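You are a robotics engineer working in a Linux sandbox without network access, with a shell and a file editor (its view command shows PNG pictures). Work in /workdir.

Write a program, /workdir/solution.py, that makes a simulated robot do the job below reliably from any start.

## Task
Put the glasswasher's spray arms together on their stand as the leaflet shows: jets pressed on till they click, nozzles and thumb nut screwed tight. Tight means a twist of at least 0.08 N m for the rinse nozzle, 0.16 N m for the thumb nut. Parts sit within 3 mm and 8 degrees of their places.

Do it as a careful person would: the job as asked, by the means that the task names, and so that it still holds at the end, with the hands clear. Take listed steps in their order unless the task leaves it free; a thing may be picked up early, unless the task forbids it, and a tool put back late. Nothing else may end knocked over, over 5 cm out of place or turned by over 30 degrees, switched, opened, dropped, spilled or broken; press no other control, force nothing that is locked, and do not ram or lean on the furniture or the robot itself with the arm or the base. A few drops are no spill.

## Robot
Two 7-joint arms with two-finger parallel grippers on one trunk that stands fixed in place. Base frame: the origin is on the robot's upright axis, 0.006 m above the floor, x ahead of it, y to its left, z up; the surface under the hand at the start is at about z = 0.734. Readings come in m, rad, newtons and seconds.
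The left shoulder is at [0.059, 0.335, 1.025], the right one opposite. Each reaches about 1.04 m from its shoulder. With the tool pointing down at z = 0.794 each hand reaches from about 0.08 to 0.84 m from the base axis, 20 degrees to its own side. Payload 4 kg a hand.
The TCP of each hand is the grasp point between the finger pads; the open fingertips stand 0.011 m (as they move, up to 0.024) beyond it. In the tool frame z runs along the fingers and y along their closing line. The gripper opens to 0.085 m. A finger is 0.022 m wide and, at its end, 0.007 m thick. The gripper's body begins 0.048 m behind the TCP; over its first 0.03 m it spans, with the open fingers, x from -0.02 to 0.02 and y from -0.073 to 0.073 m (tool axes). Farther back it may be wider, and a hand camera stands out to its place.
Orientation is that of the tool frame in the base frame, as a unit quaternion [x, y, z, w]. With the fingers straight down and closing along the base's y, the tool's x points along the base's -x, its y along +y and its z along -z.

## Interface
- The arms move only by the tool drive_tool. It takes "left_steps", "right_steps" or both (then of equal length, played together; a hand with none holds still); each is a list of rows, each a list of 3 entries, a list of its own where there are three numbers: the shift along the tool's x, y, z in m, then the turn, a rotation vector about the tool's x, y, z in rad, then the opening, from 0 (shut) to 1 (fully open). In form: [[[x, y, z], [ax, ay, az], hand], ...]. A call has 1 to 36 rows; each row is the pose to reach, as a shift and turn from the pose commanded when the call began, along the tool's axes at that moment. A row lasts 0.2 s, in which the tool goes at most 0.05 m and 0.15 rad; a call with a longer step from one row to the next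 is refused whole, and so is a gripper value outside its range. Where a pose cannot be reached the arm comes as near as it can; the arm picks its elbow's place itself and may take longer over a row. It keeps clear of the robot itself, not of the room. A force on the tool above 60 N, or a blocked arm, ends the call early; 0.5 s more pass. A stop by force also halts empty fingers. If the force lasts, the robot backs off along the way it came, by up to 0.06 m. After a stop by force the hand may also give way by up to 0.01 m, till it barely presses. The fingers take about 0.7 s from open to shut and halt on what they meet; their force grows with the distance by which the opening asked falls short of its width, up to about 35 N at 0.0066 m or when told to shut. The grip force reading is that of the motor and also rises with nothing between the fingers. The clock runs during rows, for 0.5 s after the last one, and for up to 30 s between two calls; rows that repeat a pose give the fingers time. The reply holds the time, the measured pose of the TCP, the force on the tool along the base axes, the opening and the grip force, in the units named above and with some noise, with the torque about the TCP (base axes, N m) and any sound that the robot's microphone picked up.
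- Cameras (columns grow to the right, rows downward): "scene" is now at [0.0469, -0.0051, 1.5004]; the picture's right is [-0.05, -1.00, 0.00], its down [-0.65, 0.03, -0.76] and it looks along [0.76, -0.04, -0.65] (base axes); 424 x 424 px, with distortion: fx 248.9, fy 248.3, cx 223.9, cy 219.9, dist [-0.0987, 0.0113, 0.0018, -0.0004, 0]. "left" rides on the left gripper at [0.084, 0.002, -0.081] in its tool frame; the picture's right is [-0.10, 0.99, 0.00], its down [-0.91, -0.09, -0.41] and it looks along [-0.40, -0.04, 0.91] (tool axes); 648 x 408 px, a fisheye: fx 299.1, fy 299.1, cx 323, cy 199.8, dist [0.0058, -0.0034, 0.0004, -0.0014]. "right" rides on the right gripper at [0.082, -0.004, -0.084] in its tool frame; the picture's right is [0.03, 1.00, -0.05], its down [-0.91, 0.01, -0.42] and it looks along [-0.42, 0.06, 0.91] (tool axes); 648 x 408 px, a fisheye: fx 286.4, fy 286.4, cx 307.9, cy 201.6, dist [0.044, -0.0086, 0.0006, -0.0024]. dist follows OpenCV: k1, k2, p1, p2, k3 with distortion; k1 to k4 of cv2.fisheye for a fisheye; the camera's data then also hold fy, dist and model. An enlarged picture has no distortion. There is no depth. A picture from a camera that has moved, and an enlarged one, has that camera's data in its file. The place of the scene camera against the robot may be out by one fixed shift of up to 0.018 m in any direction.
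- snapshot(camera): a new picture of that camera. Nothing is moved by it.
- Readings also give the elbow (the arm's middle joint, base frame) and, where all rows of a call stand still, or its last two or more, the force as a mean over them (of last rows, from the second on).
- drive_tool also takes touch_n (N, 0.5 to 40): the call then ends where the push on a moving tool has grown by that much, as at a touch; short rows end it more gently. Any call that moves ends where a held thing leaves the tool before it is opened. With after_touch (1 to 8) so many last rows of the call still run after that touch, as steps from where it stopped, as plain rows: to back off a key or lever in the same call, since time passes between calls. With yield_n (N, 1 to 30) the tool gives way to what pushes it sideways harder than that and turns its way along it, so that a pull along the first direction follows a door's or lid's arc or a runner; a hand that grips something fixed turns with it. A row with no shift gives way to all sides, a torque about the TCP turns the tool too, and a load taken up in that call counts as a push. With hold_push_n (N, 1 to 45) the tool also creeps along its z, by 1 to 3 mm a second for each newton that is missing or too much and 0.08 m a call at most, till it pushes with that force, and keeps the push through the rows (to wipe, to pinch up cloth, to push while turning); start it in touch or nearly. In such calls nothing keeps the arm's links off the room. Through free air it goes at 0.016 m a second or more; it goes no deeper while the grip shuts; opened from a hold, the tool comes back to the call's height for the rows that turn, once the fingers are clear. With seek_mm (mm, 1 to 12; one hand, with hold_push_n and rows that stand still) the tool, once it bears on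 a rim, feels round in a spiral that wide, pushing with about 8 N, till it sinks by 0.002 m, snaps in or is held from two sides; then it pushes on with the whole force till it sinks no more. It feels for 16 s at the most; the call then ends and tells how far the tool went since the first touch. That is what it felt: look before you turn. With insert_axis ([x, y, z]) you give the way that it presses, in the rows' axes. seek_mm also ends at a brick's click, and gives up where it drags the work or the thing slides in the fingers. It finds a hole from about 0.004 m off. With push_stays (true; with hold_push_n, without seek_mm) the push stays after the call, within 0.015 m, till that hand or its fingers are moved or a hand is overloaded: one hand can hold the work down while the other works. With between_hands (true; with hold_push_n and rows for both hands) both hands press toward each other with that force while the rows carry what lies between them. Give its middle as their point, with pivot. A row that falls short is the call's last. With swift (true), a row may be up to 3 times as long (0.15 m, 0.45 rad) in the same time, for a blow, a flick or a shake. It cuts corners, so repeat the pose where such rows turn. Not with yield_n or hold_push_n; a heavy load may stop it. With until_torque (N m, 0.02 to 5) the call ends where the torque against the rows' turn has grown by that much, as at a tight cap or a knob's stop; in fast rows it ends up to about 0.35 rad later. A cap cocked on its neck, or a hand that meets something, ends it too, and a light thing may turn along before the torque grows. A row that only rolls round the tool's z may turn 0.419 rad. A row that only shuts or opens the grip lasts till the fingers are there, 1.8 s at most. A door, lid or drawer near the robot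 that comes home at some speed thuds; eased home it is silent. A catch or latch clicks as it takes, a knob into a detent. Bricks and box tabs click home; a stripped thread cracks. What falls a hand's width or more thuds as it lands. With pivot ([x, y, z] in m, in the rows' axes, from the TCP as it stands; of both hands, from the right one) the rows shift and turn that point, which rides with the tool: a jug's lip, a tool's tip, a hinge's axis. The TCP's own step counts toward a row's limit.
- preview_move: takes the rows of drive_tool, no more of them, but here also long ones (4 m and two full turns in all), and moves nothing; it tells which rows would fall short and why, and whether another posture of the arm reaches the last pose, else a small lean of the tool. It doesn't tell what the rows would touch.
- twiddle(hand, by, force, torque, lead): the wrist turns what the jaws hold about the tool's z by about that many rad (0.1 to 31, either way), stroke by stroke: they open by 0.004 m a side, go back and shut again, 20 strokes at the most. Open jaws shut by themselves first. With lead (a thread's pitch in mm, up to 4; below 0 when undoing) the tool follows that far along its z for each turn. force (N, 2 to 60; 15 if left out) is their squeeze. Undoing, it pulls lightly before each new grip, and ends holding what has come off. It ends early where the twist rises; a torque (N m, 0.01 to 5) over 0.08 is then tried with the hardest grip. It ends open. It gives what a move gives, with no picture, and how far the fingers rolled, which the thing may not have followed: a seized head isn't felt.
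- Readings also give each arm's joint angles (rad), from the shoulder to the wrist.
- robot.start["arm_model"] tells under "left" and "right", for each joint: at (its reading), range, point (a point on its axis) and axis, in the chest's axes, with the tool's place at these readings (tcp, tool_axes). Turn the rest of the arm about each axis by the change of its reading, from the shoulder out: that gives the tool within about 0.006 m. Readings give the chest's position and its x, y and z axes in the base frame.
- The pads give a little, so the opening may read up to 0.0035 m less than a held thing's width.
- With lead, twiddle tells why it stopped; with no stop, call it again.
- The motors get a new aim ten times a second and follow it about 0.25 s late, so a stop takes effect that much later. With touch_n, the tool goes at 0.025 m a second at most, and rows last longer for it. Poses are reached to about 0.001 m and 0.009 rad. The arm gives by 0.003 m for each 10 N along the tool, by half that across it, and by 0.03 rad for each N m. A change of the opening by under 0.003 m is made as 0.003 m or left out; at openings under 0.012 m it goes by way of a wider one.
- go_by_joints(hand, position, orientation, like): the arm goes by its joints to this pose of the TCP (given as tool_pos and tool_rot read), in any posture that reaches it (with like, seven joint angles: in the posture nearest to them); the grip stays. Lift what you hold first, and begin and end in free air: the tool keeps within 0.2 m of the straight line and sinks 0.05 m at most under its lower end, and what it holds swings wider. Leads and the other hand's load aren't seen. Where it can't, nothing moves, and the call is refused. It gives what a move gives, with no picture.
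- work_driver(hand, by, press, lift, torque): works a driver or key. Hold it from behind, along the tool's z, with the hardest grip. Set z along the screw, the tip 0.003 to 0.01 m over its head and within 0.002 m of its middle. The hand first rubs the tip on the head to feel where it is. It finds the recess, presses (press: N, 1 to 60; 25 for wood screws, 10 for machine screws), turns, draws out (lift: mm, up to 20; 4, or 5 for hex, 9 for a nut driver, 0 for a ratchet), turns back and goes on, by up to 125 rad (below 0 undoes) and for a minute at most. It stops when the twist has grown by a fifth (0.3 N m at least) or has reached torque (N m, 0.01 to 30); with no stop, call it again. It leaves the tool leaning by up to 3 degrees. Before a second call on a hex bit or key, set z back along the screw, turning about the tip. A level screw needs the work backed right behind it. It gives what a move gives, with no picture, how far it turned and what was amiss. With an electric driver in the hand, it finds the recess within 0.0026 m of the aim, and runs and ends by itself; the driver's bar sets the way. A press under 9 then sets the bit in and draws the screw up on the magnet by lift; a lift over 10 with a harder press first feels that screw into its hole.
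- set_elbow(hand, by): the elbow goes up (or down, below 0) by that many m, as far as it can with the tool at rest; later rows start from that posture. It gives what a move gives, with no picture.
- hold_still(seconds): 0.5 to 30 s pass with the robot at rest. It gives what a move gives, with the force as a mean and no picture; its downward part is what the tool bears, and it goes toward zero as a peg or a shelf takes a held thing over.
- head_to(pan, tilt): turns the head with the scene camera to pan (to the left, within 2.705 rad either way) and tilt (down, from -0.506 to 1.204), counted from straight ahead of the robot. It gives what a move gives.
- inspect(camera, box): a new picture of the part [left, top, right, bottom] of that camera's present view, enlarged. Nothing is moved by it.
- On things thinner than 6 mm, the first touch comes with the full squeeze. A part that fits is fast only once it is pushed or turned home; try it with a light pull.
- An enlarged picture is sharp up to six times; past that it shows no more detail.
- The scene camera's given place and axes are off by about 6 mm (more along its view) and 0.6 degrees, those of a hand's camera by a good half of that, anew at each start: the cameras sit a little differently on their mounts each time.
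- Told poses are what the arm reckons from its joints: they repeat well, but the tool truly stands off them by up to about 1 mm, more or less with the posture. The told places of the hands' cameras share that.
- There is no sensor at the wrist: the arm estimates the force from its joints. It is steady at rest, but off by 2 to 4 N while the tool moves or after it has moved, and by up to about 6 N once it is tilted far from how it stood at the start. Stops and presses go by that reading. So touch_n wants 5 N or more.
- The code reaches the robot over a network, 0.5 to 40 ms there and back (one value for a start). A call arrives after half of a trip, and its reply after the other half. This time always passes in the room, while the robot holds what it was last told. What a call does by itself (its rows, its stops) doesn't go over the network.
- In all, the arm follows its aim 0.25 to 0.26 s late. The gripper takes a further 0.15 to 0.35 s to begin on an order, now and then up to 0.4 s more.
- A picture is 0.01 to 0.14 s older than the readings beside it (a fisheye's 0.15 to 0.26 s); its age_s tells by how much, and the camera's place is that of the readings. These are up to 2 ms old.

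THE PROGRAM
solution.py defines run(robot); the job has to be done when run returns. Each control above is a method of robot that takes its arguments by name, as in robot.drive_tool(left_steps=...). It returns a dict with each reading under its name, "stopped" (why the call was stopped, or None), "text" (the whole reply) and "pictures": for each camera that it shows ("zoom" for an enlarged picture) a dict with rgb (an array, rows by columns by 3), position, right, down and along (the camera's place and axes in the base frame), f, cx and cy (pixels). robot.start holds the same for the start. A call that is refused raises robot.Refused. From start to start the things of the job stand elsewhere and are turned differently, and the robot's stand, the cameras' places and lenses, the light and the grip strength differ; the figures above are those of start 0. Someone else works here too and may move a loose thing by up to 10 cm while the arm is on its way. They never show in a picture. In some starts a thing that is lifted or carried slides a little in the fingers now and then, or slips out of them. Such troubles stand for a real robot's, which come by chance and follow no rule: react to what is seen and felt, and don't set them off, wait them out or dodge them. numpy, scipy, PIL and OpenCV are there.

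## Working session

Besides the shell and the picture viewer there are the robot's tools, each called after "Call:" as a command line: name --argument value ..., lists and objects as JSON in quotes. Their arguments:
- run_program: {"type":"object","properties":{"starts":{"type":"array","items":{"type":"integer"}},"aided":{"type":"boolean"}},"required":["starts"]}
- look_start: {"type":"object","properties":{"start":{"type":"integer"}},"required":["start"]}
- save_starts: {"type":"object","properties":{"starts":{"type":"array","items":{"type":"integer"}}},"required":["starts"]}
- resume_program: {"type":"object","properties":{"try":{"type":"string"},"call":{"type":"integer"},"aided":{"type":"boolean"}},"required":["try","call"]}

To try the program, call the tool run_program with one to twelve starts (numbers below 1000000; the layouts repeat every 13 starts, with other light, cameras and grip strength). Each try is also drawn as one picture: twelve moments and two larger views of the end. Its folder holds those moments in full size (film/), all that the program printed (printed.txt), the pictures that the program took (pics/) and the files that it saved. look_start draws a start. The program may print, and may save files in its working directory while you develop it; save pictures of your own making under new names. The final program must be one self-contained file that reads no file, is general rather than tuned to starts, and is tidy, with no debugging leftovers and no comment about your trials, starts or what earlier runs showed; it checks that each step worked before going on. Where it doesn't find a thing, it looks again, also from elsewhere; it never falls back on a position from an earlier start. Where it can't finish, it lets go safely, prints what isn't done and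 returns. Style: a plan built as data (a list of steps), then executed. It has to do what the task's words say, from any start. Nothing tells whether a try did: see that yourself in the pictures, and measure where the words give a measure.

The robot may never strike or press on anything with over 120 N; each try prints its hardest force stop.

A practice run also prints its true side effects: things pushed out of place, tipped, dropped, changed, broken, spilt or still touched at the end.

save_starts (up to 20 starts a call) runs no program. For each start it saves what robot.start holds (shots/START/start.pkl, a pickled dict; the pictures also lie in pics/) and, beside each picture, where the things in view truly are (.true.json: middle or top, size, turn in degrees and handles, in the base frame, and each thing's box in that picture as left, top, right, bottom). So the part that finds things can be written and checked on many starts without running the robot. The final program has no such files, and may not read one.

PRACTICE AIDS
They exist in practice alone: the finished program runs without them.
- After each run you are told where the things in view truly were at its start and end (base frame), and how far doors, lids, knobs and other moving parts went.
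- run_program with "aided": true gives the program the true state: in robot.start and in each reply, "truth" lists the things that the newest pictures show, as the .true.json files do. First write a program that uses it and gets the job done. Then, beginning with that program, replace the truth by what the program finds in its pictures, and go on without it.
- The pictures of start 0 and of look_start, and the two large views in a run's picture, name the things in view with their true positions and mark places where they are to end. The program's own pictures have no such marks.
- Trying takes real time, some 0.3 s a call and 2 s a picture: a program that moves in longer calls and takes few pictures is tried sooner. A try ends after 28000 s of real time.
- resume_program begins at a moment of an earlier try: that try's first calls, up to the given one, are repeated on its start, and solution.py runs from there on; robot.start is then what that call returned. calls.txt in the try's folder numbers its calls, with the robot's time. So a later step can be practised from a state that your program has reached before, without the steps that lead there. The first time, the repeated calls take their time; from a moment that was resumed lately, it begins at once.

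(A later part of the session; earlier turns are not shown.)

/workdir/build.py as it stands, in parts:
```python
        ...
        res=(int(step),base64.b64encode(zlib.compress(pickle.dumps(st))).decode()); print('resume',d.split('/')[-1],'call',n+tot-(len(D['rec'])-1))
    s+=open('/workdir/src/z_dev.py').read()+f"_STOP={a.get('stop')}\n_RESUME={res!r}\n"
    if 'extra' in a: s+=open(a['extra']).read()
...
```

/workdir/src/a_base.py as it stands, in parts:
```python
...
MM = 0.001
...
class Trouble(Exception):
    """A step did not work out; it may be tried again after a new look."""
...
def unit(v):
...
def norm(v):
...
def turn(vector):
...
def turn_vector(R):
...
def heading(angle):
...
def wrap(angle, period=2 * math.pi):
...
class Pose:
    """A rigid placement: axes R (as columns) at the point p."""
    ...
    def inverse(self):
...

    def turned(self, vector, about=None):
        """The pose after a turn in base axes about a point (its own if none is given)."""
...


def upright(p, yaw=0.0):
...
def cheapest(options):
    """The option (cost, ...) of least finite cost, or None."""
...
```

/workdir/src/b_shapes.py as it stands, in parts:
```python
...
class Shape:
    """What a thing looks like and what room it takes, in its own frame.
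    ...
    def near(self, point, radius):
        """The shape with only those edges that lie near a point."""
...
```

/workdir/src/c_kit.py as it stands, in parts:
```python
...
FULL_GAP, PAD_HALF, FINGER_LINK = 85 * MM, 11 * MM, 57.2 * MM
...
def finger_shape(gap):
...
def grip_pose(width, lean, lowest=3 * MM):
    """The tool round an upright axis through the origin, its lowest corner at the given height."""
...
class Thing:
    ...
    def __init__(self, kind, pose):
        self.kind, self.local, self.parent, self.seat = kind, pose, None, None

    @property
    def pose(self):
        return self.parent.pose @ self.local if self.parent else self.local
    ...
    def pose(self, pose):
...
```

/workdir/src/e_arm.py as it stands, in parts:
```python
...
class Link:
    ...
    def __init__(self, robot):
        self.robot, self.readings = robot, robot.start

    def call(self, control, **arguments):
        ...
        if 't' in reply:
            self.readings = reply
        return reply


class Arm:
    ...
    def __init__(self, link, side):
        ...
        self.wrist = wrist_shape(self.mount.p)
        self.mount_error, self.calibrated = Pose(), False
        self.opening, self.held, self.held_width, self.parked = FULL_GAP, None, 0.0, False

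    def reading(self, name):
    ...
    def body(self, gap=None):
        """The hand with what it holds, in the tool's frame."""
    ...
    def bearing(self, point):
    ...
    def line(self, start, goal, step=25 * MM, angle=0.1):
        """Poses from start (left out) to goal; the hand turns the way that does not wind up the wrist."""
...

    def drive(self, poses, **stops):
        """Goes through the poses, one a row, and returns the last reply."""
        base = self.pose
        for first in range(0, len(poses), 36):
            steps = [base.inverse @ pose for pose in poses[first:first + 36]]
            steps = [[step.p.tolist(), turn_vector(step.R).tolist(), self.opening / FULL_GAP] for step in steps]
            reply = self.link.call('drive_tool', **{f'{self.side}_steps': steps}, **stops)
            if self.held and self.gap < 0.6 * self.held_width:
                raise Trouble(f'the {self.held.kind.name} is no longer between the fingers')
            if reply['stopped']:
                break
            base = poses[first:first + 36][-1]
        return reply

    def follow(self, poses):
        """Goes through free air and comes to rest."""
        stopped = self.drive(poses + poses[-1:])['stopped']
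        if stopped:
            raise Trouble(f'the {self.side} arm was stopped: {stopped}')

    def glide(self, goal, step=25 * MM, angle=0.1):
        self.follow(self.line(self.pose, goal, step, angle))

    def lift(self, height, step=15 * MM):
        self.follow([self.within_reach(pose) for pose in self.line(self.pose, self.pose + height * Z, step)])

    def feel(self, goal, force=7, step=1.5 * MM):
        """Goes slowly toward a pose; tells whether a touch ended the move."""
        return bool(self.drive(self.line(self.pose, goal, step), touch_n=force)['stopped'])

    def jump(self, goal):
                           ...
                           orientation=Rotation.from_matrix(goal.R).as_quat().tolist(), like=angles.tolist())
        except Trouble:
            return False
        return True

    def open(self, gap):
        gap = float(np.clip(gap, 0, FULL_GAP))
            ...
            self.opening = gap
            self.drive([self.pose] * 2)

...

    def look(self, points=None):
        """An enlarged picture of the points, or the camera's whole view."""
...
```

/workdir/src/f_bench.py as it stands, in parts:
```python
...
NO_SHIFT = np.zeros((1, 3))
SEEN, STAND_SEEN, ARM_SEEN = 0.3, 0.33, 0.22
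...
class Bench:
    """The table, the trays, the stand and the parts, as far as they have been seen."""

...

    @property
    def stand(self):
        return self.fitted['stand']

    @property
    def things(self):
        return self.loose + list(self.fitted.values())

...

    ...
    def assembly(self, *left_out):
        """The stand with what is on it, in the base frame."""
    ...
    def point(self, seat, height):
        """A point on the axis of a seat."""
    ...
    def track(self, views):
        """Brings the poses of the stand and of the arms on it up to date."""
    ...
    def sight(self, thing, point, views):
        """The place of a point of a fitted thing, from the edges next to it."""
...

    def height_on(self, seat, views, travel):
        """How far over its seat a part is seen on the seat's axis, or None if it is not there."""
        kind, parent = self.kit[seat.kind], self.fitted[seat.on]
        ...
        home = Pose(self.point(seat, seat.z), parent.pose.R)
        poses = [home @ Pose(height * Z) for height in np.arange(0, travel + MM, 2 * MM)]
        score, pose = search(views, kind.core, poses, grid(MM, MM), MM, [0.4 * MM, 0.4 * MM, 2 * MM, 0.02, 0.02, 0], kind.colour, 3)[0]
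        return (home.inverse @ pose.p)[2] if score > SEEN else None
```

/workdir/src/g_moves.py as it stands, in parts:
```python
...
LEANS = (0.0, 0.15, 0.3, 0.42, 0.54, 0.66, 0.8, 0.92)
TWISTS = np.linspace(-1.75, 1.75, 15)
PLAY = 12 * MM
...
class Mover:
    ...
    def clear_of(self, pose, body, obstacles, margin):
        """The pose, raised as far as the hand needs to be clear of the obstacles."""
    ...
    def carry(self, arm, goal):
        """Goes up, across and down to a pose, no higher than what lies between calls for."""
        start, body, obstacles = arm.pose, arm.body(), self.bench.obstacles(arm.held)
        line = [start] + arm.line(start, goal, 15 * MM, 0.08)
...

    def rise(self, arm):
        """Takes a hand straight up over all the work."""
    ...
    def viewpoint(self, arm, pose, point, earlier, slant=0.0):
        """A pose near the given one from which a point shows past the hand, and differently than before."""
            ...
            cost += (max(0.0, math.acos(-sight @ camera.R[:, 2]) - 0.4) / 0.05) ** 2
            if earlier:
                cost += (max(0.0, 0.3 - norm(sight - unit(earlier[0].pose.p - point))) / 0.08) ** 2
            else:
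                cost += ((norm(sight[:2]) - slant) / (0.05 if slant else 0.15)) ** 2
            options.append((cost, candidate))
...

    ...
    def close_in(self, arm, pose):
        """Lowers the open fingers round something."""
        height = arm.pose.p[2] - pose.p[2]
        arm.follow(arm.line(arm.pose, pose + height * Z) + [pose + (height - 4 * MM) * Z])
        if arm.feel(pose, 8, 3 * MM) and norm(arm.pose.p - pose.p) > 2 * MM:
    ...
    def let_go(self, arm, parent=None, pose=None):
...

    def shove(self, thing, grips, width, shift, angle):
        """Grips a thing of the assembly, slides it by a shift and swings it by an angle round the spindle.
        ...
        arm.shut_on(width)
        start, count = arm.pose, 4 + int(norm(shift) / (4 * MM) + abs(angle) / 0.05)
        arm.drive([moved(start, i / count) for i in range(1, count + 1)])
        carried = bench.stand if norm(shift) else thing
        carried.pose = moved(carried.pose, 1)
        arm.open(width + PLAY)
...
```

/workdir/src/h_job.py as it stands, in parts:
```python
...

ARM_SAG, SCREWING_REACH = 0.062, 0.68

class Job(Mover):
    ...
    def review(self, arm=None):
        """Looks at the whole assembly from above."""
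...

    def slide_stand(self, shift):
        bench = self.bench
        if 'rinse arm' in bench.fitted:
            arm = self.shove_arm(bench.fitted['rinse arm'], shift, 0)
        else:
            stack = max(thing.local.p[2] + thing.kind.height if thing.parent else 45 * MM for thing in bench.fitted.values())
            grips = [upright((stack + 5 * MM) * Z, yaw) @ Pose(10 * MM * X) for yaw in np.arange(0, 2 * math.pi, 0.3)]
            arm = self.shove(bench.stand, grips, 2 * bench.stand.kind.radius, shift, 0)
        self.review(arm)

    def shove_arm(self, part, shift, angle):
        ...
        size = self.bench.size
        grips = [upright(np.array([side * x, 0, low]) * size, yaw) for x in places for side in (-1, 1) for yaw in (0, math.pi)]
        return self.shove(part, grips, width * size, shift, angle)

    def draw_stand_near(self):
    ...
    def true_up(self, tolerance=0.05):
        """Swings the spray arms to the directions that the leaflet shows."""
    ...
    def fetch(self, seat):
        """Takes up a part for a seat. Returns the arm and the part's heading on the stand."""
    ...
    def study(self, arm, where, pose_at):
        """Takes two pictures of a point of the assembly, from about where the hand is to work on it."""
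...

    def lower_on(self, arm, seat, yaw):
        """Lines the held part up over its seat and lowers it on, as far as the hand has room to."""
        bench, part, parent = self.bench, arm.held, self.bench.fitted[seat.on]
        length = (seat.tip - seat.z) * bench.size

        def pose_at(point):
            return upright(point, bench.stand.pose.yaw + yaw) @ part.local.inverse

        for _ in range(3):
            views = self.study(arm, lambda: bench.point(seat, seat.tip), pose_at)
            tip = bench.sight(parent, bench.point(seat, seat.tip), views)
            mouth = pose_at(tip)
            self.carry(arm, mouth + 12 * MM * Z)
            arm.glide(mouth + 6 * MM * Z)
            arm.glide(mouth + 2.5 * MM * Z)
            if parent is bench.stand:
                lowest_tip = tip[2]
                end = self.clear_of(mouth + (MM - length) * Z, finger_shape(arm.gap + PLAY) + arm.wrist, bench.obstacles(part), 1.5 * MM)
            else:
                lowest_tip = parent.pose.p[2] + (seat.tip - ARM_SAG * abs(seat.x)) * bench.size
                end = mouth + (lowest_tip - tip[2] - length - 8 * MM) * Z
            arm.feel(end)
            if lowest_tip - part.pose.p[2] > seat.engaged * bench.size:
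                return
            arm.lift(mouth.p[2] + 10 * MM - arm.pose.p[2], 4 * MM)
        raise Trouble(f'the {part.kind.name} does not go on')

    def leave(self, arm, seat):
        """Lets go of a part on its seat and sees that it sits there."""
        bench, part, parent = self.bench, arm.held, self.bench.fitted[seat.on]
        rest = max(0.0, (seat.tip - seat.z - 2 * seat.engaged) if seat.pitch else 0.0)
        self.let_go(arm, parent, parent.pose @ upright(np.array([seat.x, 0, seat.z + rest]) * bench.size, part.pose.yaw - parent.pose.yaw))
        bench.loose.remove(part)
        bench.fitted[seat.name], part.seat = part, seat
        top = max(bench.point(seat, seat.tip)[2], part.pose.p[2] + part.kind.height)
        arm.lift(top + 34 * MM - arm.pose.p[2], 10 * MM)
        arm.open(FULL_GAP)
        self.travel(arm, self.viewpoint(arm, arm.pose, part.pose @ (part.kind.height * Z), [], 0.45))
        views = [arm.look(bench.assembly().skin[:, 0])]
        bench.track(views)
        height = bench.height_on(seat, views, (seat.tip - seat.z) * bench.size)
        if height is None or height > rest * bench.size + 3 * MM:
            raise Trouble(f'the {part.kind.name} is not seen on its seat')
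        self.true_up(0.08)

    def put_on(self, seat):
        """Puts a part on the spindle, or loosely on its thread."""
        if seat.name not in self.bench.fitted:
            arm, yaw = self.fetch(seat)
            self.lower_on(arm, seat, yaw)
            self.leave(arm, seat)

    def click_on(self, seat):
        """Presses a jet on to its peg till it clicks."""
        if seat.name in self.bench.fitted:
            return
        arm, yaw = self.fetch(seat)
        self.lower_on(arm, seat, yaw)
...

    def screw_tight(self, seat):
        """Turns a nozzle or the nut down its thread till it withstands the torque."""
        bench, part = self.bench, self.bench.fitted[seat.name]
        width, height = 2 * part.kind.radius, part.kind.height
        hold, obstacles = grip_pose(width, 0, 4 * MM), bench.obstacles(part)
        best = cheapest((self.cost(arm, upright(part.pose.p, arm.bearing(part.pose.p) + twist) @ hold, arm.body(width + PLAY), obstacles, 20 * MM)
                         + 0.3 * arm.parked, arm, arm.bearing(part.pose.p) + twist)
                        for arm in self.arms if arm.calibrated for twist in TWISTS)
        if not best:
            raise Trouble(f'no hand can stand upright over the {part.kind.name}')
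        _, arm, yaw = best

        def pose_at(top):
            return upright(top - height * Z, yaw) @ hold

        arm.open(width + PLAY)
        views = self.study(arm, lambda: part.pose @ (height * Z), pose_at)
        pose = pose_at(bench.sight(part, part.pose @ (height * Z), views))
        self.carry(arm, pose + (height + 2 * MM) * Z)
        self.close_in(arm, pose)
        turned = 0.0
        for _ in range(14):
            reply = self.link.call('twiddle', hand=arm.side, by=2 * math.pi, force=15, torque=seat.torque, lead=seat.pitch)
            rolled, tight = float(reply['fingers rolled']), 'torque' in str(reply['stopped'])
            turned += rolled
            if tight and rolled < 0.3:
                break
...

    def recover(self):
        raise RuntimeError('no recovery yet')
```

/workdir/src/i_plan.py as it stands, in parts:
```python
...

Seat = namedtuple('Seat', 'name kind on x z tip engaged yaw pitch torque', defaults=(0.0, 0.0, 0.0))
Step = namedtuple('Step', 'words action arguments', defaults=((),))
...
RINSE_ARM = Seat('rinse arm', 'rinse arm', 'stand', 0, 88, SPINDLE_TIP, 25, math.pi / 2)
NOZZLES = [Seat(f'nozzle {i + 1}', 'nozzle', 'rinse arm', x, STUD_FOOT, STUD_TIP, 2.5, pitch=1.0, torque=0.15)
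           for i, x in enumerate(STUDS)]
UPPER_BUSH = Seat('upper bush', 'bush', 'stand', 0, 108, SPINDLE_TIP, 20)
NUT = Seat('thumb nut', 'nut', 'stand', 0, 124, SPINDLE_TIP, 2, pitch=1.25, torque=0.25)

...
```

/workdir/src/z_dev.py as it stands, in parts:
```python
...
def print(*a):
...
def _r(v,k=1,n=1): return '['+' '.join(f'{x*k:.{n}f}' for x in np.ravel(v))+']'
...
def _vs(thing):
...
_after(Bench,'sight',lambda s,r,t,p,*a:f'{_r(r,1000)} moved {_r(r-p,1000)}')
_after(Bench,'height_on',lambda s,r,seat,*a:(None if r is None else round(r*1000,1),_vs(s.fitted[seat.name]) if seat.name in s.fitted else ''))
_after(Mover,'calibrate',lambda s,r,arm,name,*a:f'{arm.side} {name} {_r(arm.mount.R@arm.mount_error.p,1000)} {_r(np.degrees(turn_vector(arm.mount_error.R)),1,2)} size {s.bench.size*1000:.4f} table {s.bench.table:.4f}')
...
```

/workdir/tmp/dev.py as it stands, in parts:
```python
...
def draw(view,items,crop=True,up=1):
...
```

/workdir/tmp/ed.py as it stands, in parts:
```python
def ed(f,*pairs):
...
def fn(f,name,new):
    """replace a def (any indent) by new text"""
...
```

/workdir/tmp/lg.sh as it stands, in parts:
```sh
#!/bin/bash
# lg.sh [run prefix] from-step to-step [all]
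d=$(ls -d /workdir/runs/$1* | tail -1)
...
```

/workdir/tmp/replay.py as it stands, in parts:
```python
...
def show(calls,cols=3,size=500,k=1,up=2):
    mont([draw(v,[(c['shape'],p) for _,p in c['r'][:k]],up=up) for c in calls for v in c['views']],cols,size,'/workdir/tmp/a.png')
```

```bash
cd /workdir && cat > tmp/t.py <<'E'
exec(open('/workdir/tmp/replay.py').read())
S=[]
_sg=Bench.sight
def sg(self,thing,point,views):
    r=_sg(self,thing,point,views); part=[t for t in self.loose if t.parent][0]
    S.append((views,thing.kind.shape.near(thing.pose.inverse@point,.028),thing.pose+(r-point),part.kind.shape,part.pose)); return r
Bench.sight=sg
job=replay('023',10,10)
ims=[]
for views,sh,po,hs,hp in S[:1]:
    ims+=[draw(v,[(sh,po)],up=4) for v in views]
    v=copy.copy(views[1]); v.blind=Shape(); ims.append(draw(v,[(hs,hp)],up=3))
mont(ims,3,600,'/workdir/tmp/a.png')
E
python3 tmp/t.py
```

```text
(no output)
```

View /workdir/tmp/a.png

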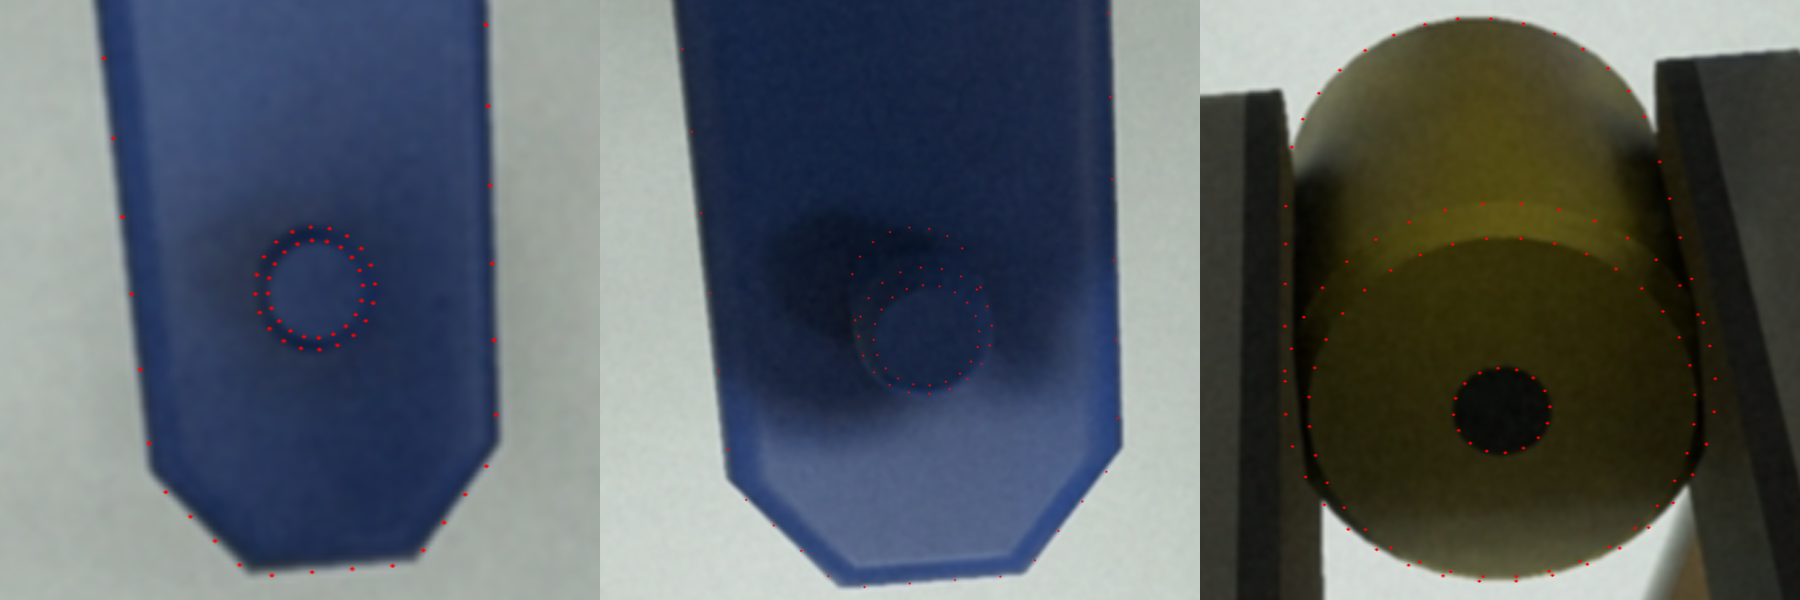

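```bash
cd /workdir && tmp/lg.sh 023 20 20 all | grep "#"; python3 - <<'E'
import json,glob,numpy as np,pickle
for s in range(13):
    st=pickle.load(open(f'/workdir/shots/{s}/start.pkl','rb'))
    T={}
    for f in glob.glob(f'/workdir/shots/{s}/pics/*.true.json'):
        d=json.load(open(f)); d=d if isinstance(d,list) else d.get('things',d)
        for t in d: T[t['name']]=t
    t=T.get('spindle stand')
    if not t: print(s,None); continue
    c=np.array(t['centre'][:2]); o=''
    for y in(-.335,.335):
        d=c-[.059,y]; o+=' d=%.3f off=%.0f'%(np.linalg.norm(d),(t['yaw']+90-np.degrees(np.arctan2(d[1],d[0]))+90)%180-90)
    print(s,c,t['yaw'],t['size'],o)
E
```

```text
 #272 drive r n=2 t=1377 p=[546.5 -116.0 980.6] F=[0 -1 3] gap=25.9 q3=0.11 q4=1.59 q7=0.1 
 #273 drive r n=9 t=1379 p=[542.2 -103.5 900.6] F=[-0 -1 3] gap=25.9 q3=0.18 q4=1.42 q7=-0.1 
 #274 inspect [85, 0, 493, 408]
 #275 drive r n=3 t=1381 p=[541.1 -104.5 896.1] F=[0 0 2] gap=25.9 q3=0.17 q4=1.43 q7=-0.1 
 #276 drive r n=14 t=1384 p=[541.4 -104.4 857.0] F=[-0 -1 2] gap=25.9 q3=0.16 q4=1.48 q7=-0.1 {'touch_n': 8} 
 #277 drive r n=2 t=1385 p=[541.4 -104.2 857.0] F=[-0 -0 2] gap=14.9 q3=0.16 q4=1.48 q7=-0.1 
 #278 drive r n=32 t=1392 p=[646.5 -85.6 854.0] F=[-10 -3 2] gap=14.9 q3=0.15 q4=0.94 q7=-0.1 
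 #279 drive r n=2 t=1394 p=[646.5 -85.7 854.1] F=[1 -0 2] gap=26.5 q3=0.15 q4=0.94 q7=-0.1 
 #280 drive r n=6 t=1396 p=[651.9 -84.6 901.1] F=[-0 -1 0] gap=26.5 q3=0.15 q4=0.88 q7=-0.1 
 #281 drive r n=9 t=1398 p=[659.3 -92.9 981.8] F=[-0 -0 3] gap=26.5 q3=0.12 q4=1.14 q7=0.1 
 #282 drive r n=2 t=1400 p=[659.3 -93.2 981.7] F=[0 0 3] gap=85.3 q3=0.12 q4=1.14 q7=0.1 
 #283 inspect [153, 11, 427, 285]
0 [ 0.729 -0.067] -69.0 [0.16, 0.128, 0.145]  d=0.722 off=-1 d=0.781 off=52
1 [ 0.724 -0.079] -85.0 [0.139, 0.111, 0.126]  d=0.713 off=-16 d=0.783 off=37
2 [ 0.699 -0.029] -96.0 [0.153, 0.123, 0.139]  d=0.709 off=-32 d=0.736 off=24
3 [ 0.726 -0.132] -104.0 [0.153, 0.122, 0.139]  d=0.697 off=-31 d=0.814 off=21
4 [ 0.687 -0.054] -105.0 [0.143, 0.114, 0.13]  d=0.688 off=-39 d=0.739 off=17
5 [0.715 0.01 ] -116.0 [0.145, 0.116, 0.132]  d=0.741 off=-54 d=0.732 off=0
6 [ 0.721 -0.096] -103.0 [0.149, 0.119, 0.135]  d=0.704 off=-33 d=0.790 off=20
7 [ 0.725 -0.052] -127.0 [0.161, 0.129, 0.146]  d=0.724 off=-60 d=0.770 off=-7
8 [ 0.632 -0.458] -121.0 [0.146, 0.117, 0.133]  d=0.586 off=-19 d=0.978 off=23
9 [ 0.568 -0.441] -153.0 [0.152, 0.121, 0.138]  d=0.520 off=-51 d=0.928 off=-6
10 [ 0.606 -0.483] -96.0 [0.146, 0.117, 0.133]  d=0.567 off=9 d=0.984 off=50
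11 [ 0.707 -0.096] -95.0 [0.148, 0.119, 0.135]  d=0.691 off=-25 d=0.778 off=29
12 [ 0.72  -0.136] -116.0 [0.15, 0.12, 0.136]  d=0.690 off=-43 d=0.812 off=9
```

```bash
cd /workdir && cat > tmp/e.py <<'E'
exec(open('/workdir/tmp/ed.py').read())
ed('a_base.py','''    def turned(self, vector, about=None):''','''    def toward(self, other, share):
        return Pose(self.p + share * (other.p - self.p), turn(share * turn_vector(other.R @ self.R.T)) @ self.R)

    def turned(self, vector, about=None):''')
ed('e_arm.py','''        self.robot, self.readings = robot, robot.start
''','''        self.robot, self.readings, self.clicks = robot, robot.start, 0
''','''            self.readings = reply
''','''            self.readings = reply
        self.clicks += any(sound in str(reply.get('heard')) for sound in ('snap', 'click'))
''','''        self.mount_error, self.calibrated = Pose(), False
''','''        self.mount_error, self.calibrated, self.aim = Pose(), False, self.pose
''','''    @property
    def camera(self):''','''    @property
    def empty(self):
        return not self.held or self.gap < 0.4 * self.held_width

    @property
    def camera(self):''',
'''        except Trouble:
            return False
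        return True
''','''        except Trouble:
            return False
        self.aim = self.pose if self.link.readings['stopped'] else goal
        return True
''','self.drive([self.pose] * 2)','self.drive([self.aim] * 2)')
fn('e_arm.py','drive','''
    def drive(self, poses, **stops):
        """Goes through the poses, one a row; returns why it was stopped, or None."""
        for first in range(0, len(poses), 36):
            batch = poses[first:first + 36]
            steps = [self.aim.inverse @ pose for pose in batch]
            steps = [[step.p.tolist(), turn_vector(step.R).tolist(), self.opening / FULL_GAP] for step in steps]
            stopped = self.link.call('drive_tool', **{f'{self.side}_steps': steps}, **stops)['stopped']
            self.aim = self.pose if stopped else batch[-1]
            if self.held and self.empty:
                raise Trouble(f'the {self.held.kind.name} is no longer between the fingers')
            if stopped:
                return stopped
        return None
''')
fn('e_arm.py','follow','''
    def follow(self, poses):
        """Goes through free air and comes to rest."""
        stopped = self.drive(poses + poses[-1:])
        if stopped:
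            raise Trouble(f'the {self.side} arm was stopped: {stopped}')
        self.aim = self.aim.toward(self.pose, 0.3 if norm(self.pose.p - self.aim.p) < 2 * MM else 1)
''')
ed('e_arm.py','self.line(self.pose, goal, step, angle)','self.line(self.aim, goal, step, angle)',
 'self.line(self.pose, self.pose + height * Z, step)','self.line(self.aim, self.aim + height * Z, step)',
 "bool(self.drive(self.line(self.pose, goal, step), touch_n=force)['stopped'])","bool(self.drive(self.line(self.aim, goal, step), touch_n=force))",
 '''    def look(self, points=None):''','''    def twiddle(self, angle, torque, pitch):
        """Turns what stands between the fingers clockwise; returns how far, and whether the torque was met."""
        start = self.aim
        reply = self.link.call('twiddle', hand=self.side, by=angle, force=15, torque=torque, lead=pitch)
        self.aim, self.opening = self.pose, self.gap
        if 'nothing' in str(reply['stopped']):
            raise Trouble('the fingers shut on nothing')
        wound = wrap(start.yaw - self.aim.yaw - 2) + 2
        self.follow([self.aim.turned(back * Z) for back in np.linspace(0, wound, int(abs(wound) / 0.14) + 2)])
        return float(reply['fingers rolled']), 'torque' in str(reply['stopped'])

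    def look(self, points=None):''')
ed('g_moves.py','start, body, obstacles = arm.pose, arm.body()','start, body, obstacles = arm.aim, arm.body()',
'''        height = arm.pose.p[2] - pose.p[2]
        arm.follow(arm.line(arm.pose, pose + height * Z)''','''        height = arm.aim.p[2] - pose.p[2]
        arm.follow(arm.line(arm.aim, pose + height * Z)''',
'start, count = arm.pose, 4','start, count = arm.aim, 4',
'''        carried = bench.stand if norm(shift) else thing
''','''        arm.drive([arm.aim.toward(arm.pose, 0.8)])
        carried = bench.stand if norm(shift) else thing
''',
'''    def shove(self''','''    def set_down(self, arm, pose):
        """Puts the held part down on the bench at about a pose."""
        part = arm.held
        tool = pose @ part.local.inverse
        self.travel(arm, tool + 25 * MM * Z)
        arm.feel(tool + -MM * Z, 6)
        self.let_go(arm)
        arm.lift(45 * MM, 10 * MM)

    def shove(self''')
fn('h_job.py','slide_stand','''
    def slide_stand(self, shift):
        bench = self.bench
        if 'wash arm' in bench.fitted:
            arm = self.shove_arm(bench.fitted['wash arm'], shift, 0)
        else:
            grips = [upright(50 * MM * Z, yaw) @ Pose(10 * MM * X) for yaw in np.arange(0, 2 * math.pi, 0.3)]
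            arm = self.shove(bench.stand, grips, 2 * bench.stand.kind.radius, shift, 0)
        self.review(arm)
''')
ed('h_job.py','''        grips = [upright(np.array([side * x, 0, low]) * size, yaw) for x in places for side in (-1, 1) for yaw in (0, math.pi)]
''','''        grips = [upright(np.array([side * x, 0, low]) * size, yaw)
                 for x in (places if angle else places[:1]) for side in (-1, 1) for yaw in (0, math.pi)]
''')
fn('h_job.py','lower_on','''
    def lower_on(self, arm, seat, yaw):
        """Lines the held part up over its seat and lowers it on, as far as the hand has room to."""
        bench, part, parent = self.bench, arm.held, self.bench.fitted[seat.on]
        length = (seat.tip - seat.z) * bench.size

        def pose_at(point):
            return upright(point, bench.stand.pose.yaw + yaw) @ part.local.inverse

        for aside in (0, 0.7 * MM, -0.7 * MM):
            views = self.study(arm, lambda: bench.point(seat, seat.tip), pose_at)
            tip = bench.sight(parent, bench.point(seat, seat.tip), views)
            yielded = tip + self.sag(seat, tip) + aside * heading(arm.bearing(tip))
            mouth = pose_at(np.r_[yielded[:2], tip[2]])
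            self.carry(arm, mouth + 12 * MM * Z)
            arm.glide(mouth + 6 * MM * Z)
            arm.glide(mouth + 3 * MM * Z)
            if parent is bench.stand:
                hand = finger_shape(arm.gap + PLAY) + arm.wrist
                end = self.clear_of(mouth + (MM - length) * Z, hand, bench.obstacles(part), 1.5 * MM)
            else:
                end = pose_at(yielded - (length + 8 * MM) * Z)
            try:
                arm.feel(end)
            except Trouble:
                if not arm.empty:
                    raise
            if arm.empty or yielded[2] - part.pose.p[2] > seat.engaged * bench.size:
                return
            arm.lift(mouth.p[2] + 10 * MM - arm.pose.p[2], 4 * MM)
        raise Trouble(f'the {part.kind.name} does not go on')
''')
ed('h_job.py','''    def lower_on(self''','''    def sag(self, seat, tip):
        """How the tip of a peg or stud will shift when its arm, which is loose on the spindle, is pressed down."""
        if not seat.x:
            return NO_SHIFT[0]
        arm, size = self.bench.fitted[seat.on], self.bench.size
        drop = max(0.0, tip[2] - arm.pose.p[2] - (seat.tip - ARM_SAG * abs(seat.x)) * size)
        return drop * ((seat.tip * size - arm.kind.height / 2) / (seat.x * size) * heading(arm.pose.yaw) - Z)

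    def lower_on(self''')
fn('h_job.py','leave','''
    def leave(self, arm, seat):
        """Lets go of a part on its seat and sees that it sits there."""
        bench, part, parent = self.bench, arm.held, self.bench.fitted[seat.on]
        place = np.array([seat.x, 0, seat.z + seat.thread]) * bench.size
        self.let_go(arm, parent, parent.pose @ upright(place, part.pose.yaw - parent.pose.yaw))
        bench.loose.remove(part)
        bench.fitted[seat.name], part.seat = part, seat
        top = max(bench.point(seat, seat.tip)[2], part.pose.p[2] + part.kind.height)
        arm.lift(top + 34 * MM - arm.pose.p[2], 10 * MM)
        if self.check_seat(arm, seat, seat.thread * bench.size + 3 * MM) > seat.thread * bench.size + 3 * MM:
            raise Trouble(f'the {part.kind.name} has not gone down to its seat')

    def check_seat(self, arm, seat, limit):
        """How far a part stands over its seat, from as many views as it takes to see it under the limit."""
        bench, part = self.bench, self.bench.fitted[seat.name]
        views, heights = [], []
        arm.open(FULL_GAP)
        for slant in (0.45, 0.5, 0.55):
            self.travel(arm, self.viewpoint(arm, arm.aim, part.pose @ (part.kind.height * Z), views, slant))
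            views.append(arm.look(bench.assembly().skin[:, 0]))
            bench.track(views)
            heights += bench.heights_on(seat, views)
            if heights and heights[-1] < limit:
                break
        if not heights:
            del bench.fitted[seat.name]
            raise Trouble(f'the {part.kind.name} is not on its seat')
        return heights[-1]
''')
fn('h_job.py','put_on','''
    def put_on(self, seat):
        """Puts a part on the spindle, or loosely on its thread."""
        if seat.name not in self.bench.fitted:
            arm, yaw = self.fetch(seat)
            self.lower_on(arm, seat, yaw)
            self.leave(arm, seat)
        self.true_up(ROUGHLY)
''')
fn('h_job.py','click_on','''
    def press(self, arm, clicks):
        """Pushes down harder and harder till a click is heard, then eases off; tells whether it came."""
        start, unloaded = arm.pose, arm.reading('contact_force')[2]
        for depth in np.arange(3, 45, 3) * MM:
            push, sunk = arm.reading('contact_force')[2] - unloaded, start.p[2] - arm.pose.p[2]
            if self.link.clicks > clicks or push > HARDEST_PUSH or sunk > 12 * MM:
                break
            arm.drive([start + (1.5 * MM - depth) * Z, start + -depth * Z])
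        arm.drive(arm.line(arm.aim, start + -2 * MM * Z, 3 * MM))
        return self.link.clicks > clicks

    def click_on(self, seat):
        """Presses a jet on to its peg till it clicks: in the grip, or else with the shut fingertips."""
        bench = self.bench
        if seat.name not in bench.fitted:
            arm, yaw = self.fetch(seat)
            clicks = self.link.clicks
            self.lower_on(arm, seat, yaw)
            arm.held.fast = not arm.empty and self.press(arm, clicks)
            self.leave(arm, seat)
        jet = bench.fitted[seat.name]
        if not jet.fast:
            holds = [Pose(jet.kind.height * Z) @ grip_pose(0, lean, 0) for lean in LEANS[:3]]
            arm, pose = self.stand_over(jet, [hold + 4 * MM * Z for hold in holds], 0, 0)
            clicks = self.link.clicks
            arm.feel(pose + -22 * MM * Z)
            jet.fast = self.press(arm, clicks)
            arm.lift(30 * MM, 5 * MM)
            self.check_seat(arm, seat, 3 * MM)
            if not jet.fast:
                raise Trouble('the jet does not click')
        self.true_up(ROUGHLY)

    def stand_over(self, part, holds, gap, twist):
        """Takes a hand over a fitted part; returns the arm and the pose of the best of the holds."""
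        bench, height = self.bench, part.kind.height
        obstacles, options = bench.obstacles(part), []
        for arm, hold, aside in itertools.product(self.arms, holds, TWISTS):
            yaw = arm.bearing(part.pose.p) + aside
            cost = self.cost(arm, upright(part.pose.p, yaw) @ hold, arm.body(gap), obstacles, 20 * MM)
            options.append((cost + 2 * (aside - twist) ** 2 + 20 * hold.R[0, 2] + 0.3 * arm.parked + 30 * (not arm.calibrated),
                            arm, upright(-height * Z, yaw) @ hold))
        if not cheapest(options):
            raise Trouble(f'no hand can stand over the {part.kind.name}')
        _, arm, hold = cheapest(options)
        arm.open(FULL_GAP / 2)
        views = self.study(arm, lambda: part.pose @ (height * Z), lambda top: hold + top)
        pose = hold + bench.sight(part, part.pose @ (height * Z), views)
        arm.open(gap)
        self.carry(arm, pose + (height + 2 * MM) * Z)
        return arm, pose
''')
fn('h_job.py','screw_tight','''
    def screw_tight(self, seat):
        """Turns a nozzle or the nut down its thread till it withstands the torque."""
        self.put_on(seat)
        bench, part = self.bench, self.bench.fitted[seat.name]
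        if part.fast:
            return
        width, home = 2 * part.kind.radius, np.array([seat.x, 0, seat.z]) * bench.size
        arm, pose = self.stand_over(part, [grip_pose(width, 0, 4 * MM)], width + PLAY, 1.0)
        self.close_in(arm, pose)
        travel, turns, tight = part.local.p[2] - home[2], 0.0, False
        while not tight and turns < seat.thread / seat.pitch + 4:
            rolled, resisted = arm.twiddle(2 * math.pi, seat.torque, seat.pitch)
            turns += max(rolled, 0.5) / (2 * math.pi)
            tight = resisted and rolled < 0.3
            arm.glide(pose + -min(turns * seat.pitch * MM, travel) * Z)
        arm.open(width + PLAY)
        arm.lift(travel + part.kind.height + 12 * MM, 8 * MM)
        part.local = upright(home)
        height = self.check_seat(arm, seat, 2 * MM)
        part.fast = tight and height < 3 * MM
        if not part.fast:
            part.local += height * Z
            raise Trouble(f'the {part.kind.name} is not screwed home')
        self.true_up(ROUGHLY)
''')
fn('h_job.py','recover','''
    def recover(self):
        """Frees the hands after a trouble; whatever may have shifted is looked at anew."""
        bench = self.bench
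        for arm in self.arms:
            if not arm.empty:
                self.set_down(arm, arm.held.came_from)
            arm.held = None
            arm.open(max(arm.opening, arm.gap + PLAY / 2))
            self.rise(arm)
        bench.loose = []
        if bench.fitted:
            self.review()
''')
ed('h_job.py','ARM_SAG, SCREWING_REACH = 0.062, 0.68','ARM_SAG, SCREWING_REACH, HARDEST_PUSH, ROUGHLY = 0.062, 0.68, 36, 0.1')
ed('c_kit.py','''None, None

    @property''','''None, None
        self.came_from, self.fast = pose, False

    @property''')
ed('g_moves.py','''            if earlier:
                cost += (max(0.0, 0.3 - norm(sight - unit(earlier[0].pose.p - point))) / 0.08) ** 2
            else:
''','''            for view in earlier:
                cost += (max(0.0, 0.3 - norm(sight - unit(view.pose.p - point))) / 0.08) ** 2
            if slant or not earlier:
''')
ed('f_bench.py','def height_on(self, seat, views, travel):','def heights_on(self, seat, views):','on the seat\'s axis, or None if it is not there','on the seat\'s axis: a list, empty if it is not there',
 'np.arange(0, travel + MM, 2 * MM)','np.arange(0, (seat.tip - seat.z + 1) * self.size, 2 * MM)',
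 'return (home.inverse @ pose.p)[2] if score > SEEN else None','return [(home.inverse @ pose.p)[2]] if score > SEEN else []')
ed('i_plan.py',"yaw pitch torque', defaults=(0.0, 0.0, 0.0)","yaw thread pitch torque', defaults=(0.0,) * 4",'2.5, pitch=1.0','2.5, thread=3, pitch=1.0','2, pitch=1.25','2, thread=8, pitch=1.25')
ed('z_dev.py',"'height_on',lambda s,r,seat,*a:(None if r is None else round(r*1000,1),_vs(s.fitted[seat.name]) if seat.name in s.fitted else ''))","'heights_on',lambda s,r,seat,*a:_r(r,1000)+(_vs(s.fitted[seat.name]) if seat.name in s.fitted else ''))")
E
python3 tmp/e.py && ./build.py resume=023:19
```

```text
resume 023_start0 call 429
1774 lines
```

Call:
resume_program --try "023_start0" --call 429 --aided true

```text
start 0: the program ran to its end; ended at 1328 s after 90 calls; force stops 0; side effects: none; picture: runs/024_start0/film.png
truly, at the start (base frame, m): spindle stand middle [0.729, -0.067, 0.806], turned -69.0 degrees; bearing bush middle [0.573, -0.329, 0.745], turned -89.0 degrees; wash arm middle [0.743, 0.354, 0.752], turned -10.0 degrees; spacer sleeve middle [0.744, -0.363, 0.754], turned 157.0 degrees; rinse arm middle [0.677, -0.484, 0.749], turned -16.0 degrees; bearing bush middle [0.548, -0.384, 0.745], turned 11.0 degrees; wash jet middle [0.791, 0.259, 0.747], turned 75.0 degrees; wash jet middle [0.689, 0.273, 0.747], turned -137.0 degrees; wash jet middle [0.675, 0.203, 0.747], turned 87.0 degrees; wash jet middle [0.776, 0.178, 0.747], turned 176.0 degrees; rinse nozzle middle [0.655, -0.345, 0.749], turned 145.0 degrees; rinse nozzle middle [0.632, -0.388, 0.749], turned -6.0 degrees; thumb nut middle [0.718, -0.422, 0.748], turned -159.0 degrees; parts tray middle [0.673, -0.405, 0.741], turned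 -95.0 degrees; parts tray middle [0.736, 0.269, 0.741], turned -93.0 degrees
truly, at the end (base frame, m): spindle stand middle [0.707, -0.078, 0.806], turned -50.0 degrees; bearing bush middle [0.707, -0.078, 0.763], turned -9.0 degrees; wash arm middle [0.707, -0.078, 0.785], turned -51.0 degrees; spacer sleeve middle [0.707, -0.078, 0.812], turned -157.0 degrees; rinse arm middle [0.707, -0.078, 0.84], turned 40.0 degrees; wash jet middle [0.626, 0.021, 0.801], turned 31.0 degrees; wash jet middle [0.663, -0.024, 0.801], turned -119.0 degrees; wash jet middle [0.751, -0.131, 0.801], turned 65.0 degrees; wash jet middle [0.788, -0.176, 0.801], turned 137.0 degrees; rinse nozzle middle [0.784, -0.013, 0.854], turned 139.0 degrees; rinse nozzle middle [0.629, -0.143, 0.854], turned 20.0 degrees; thumb nut middle [0.707, -0.078, 0.876], turned -177.0 degrees; parts tray middle [0.673, -0.405, 0.741], turned -95.0 degrees
The spray arms are assembled.
```

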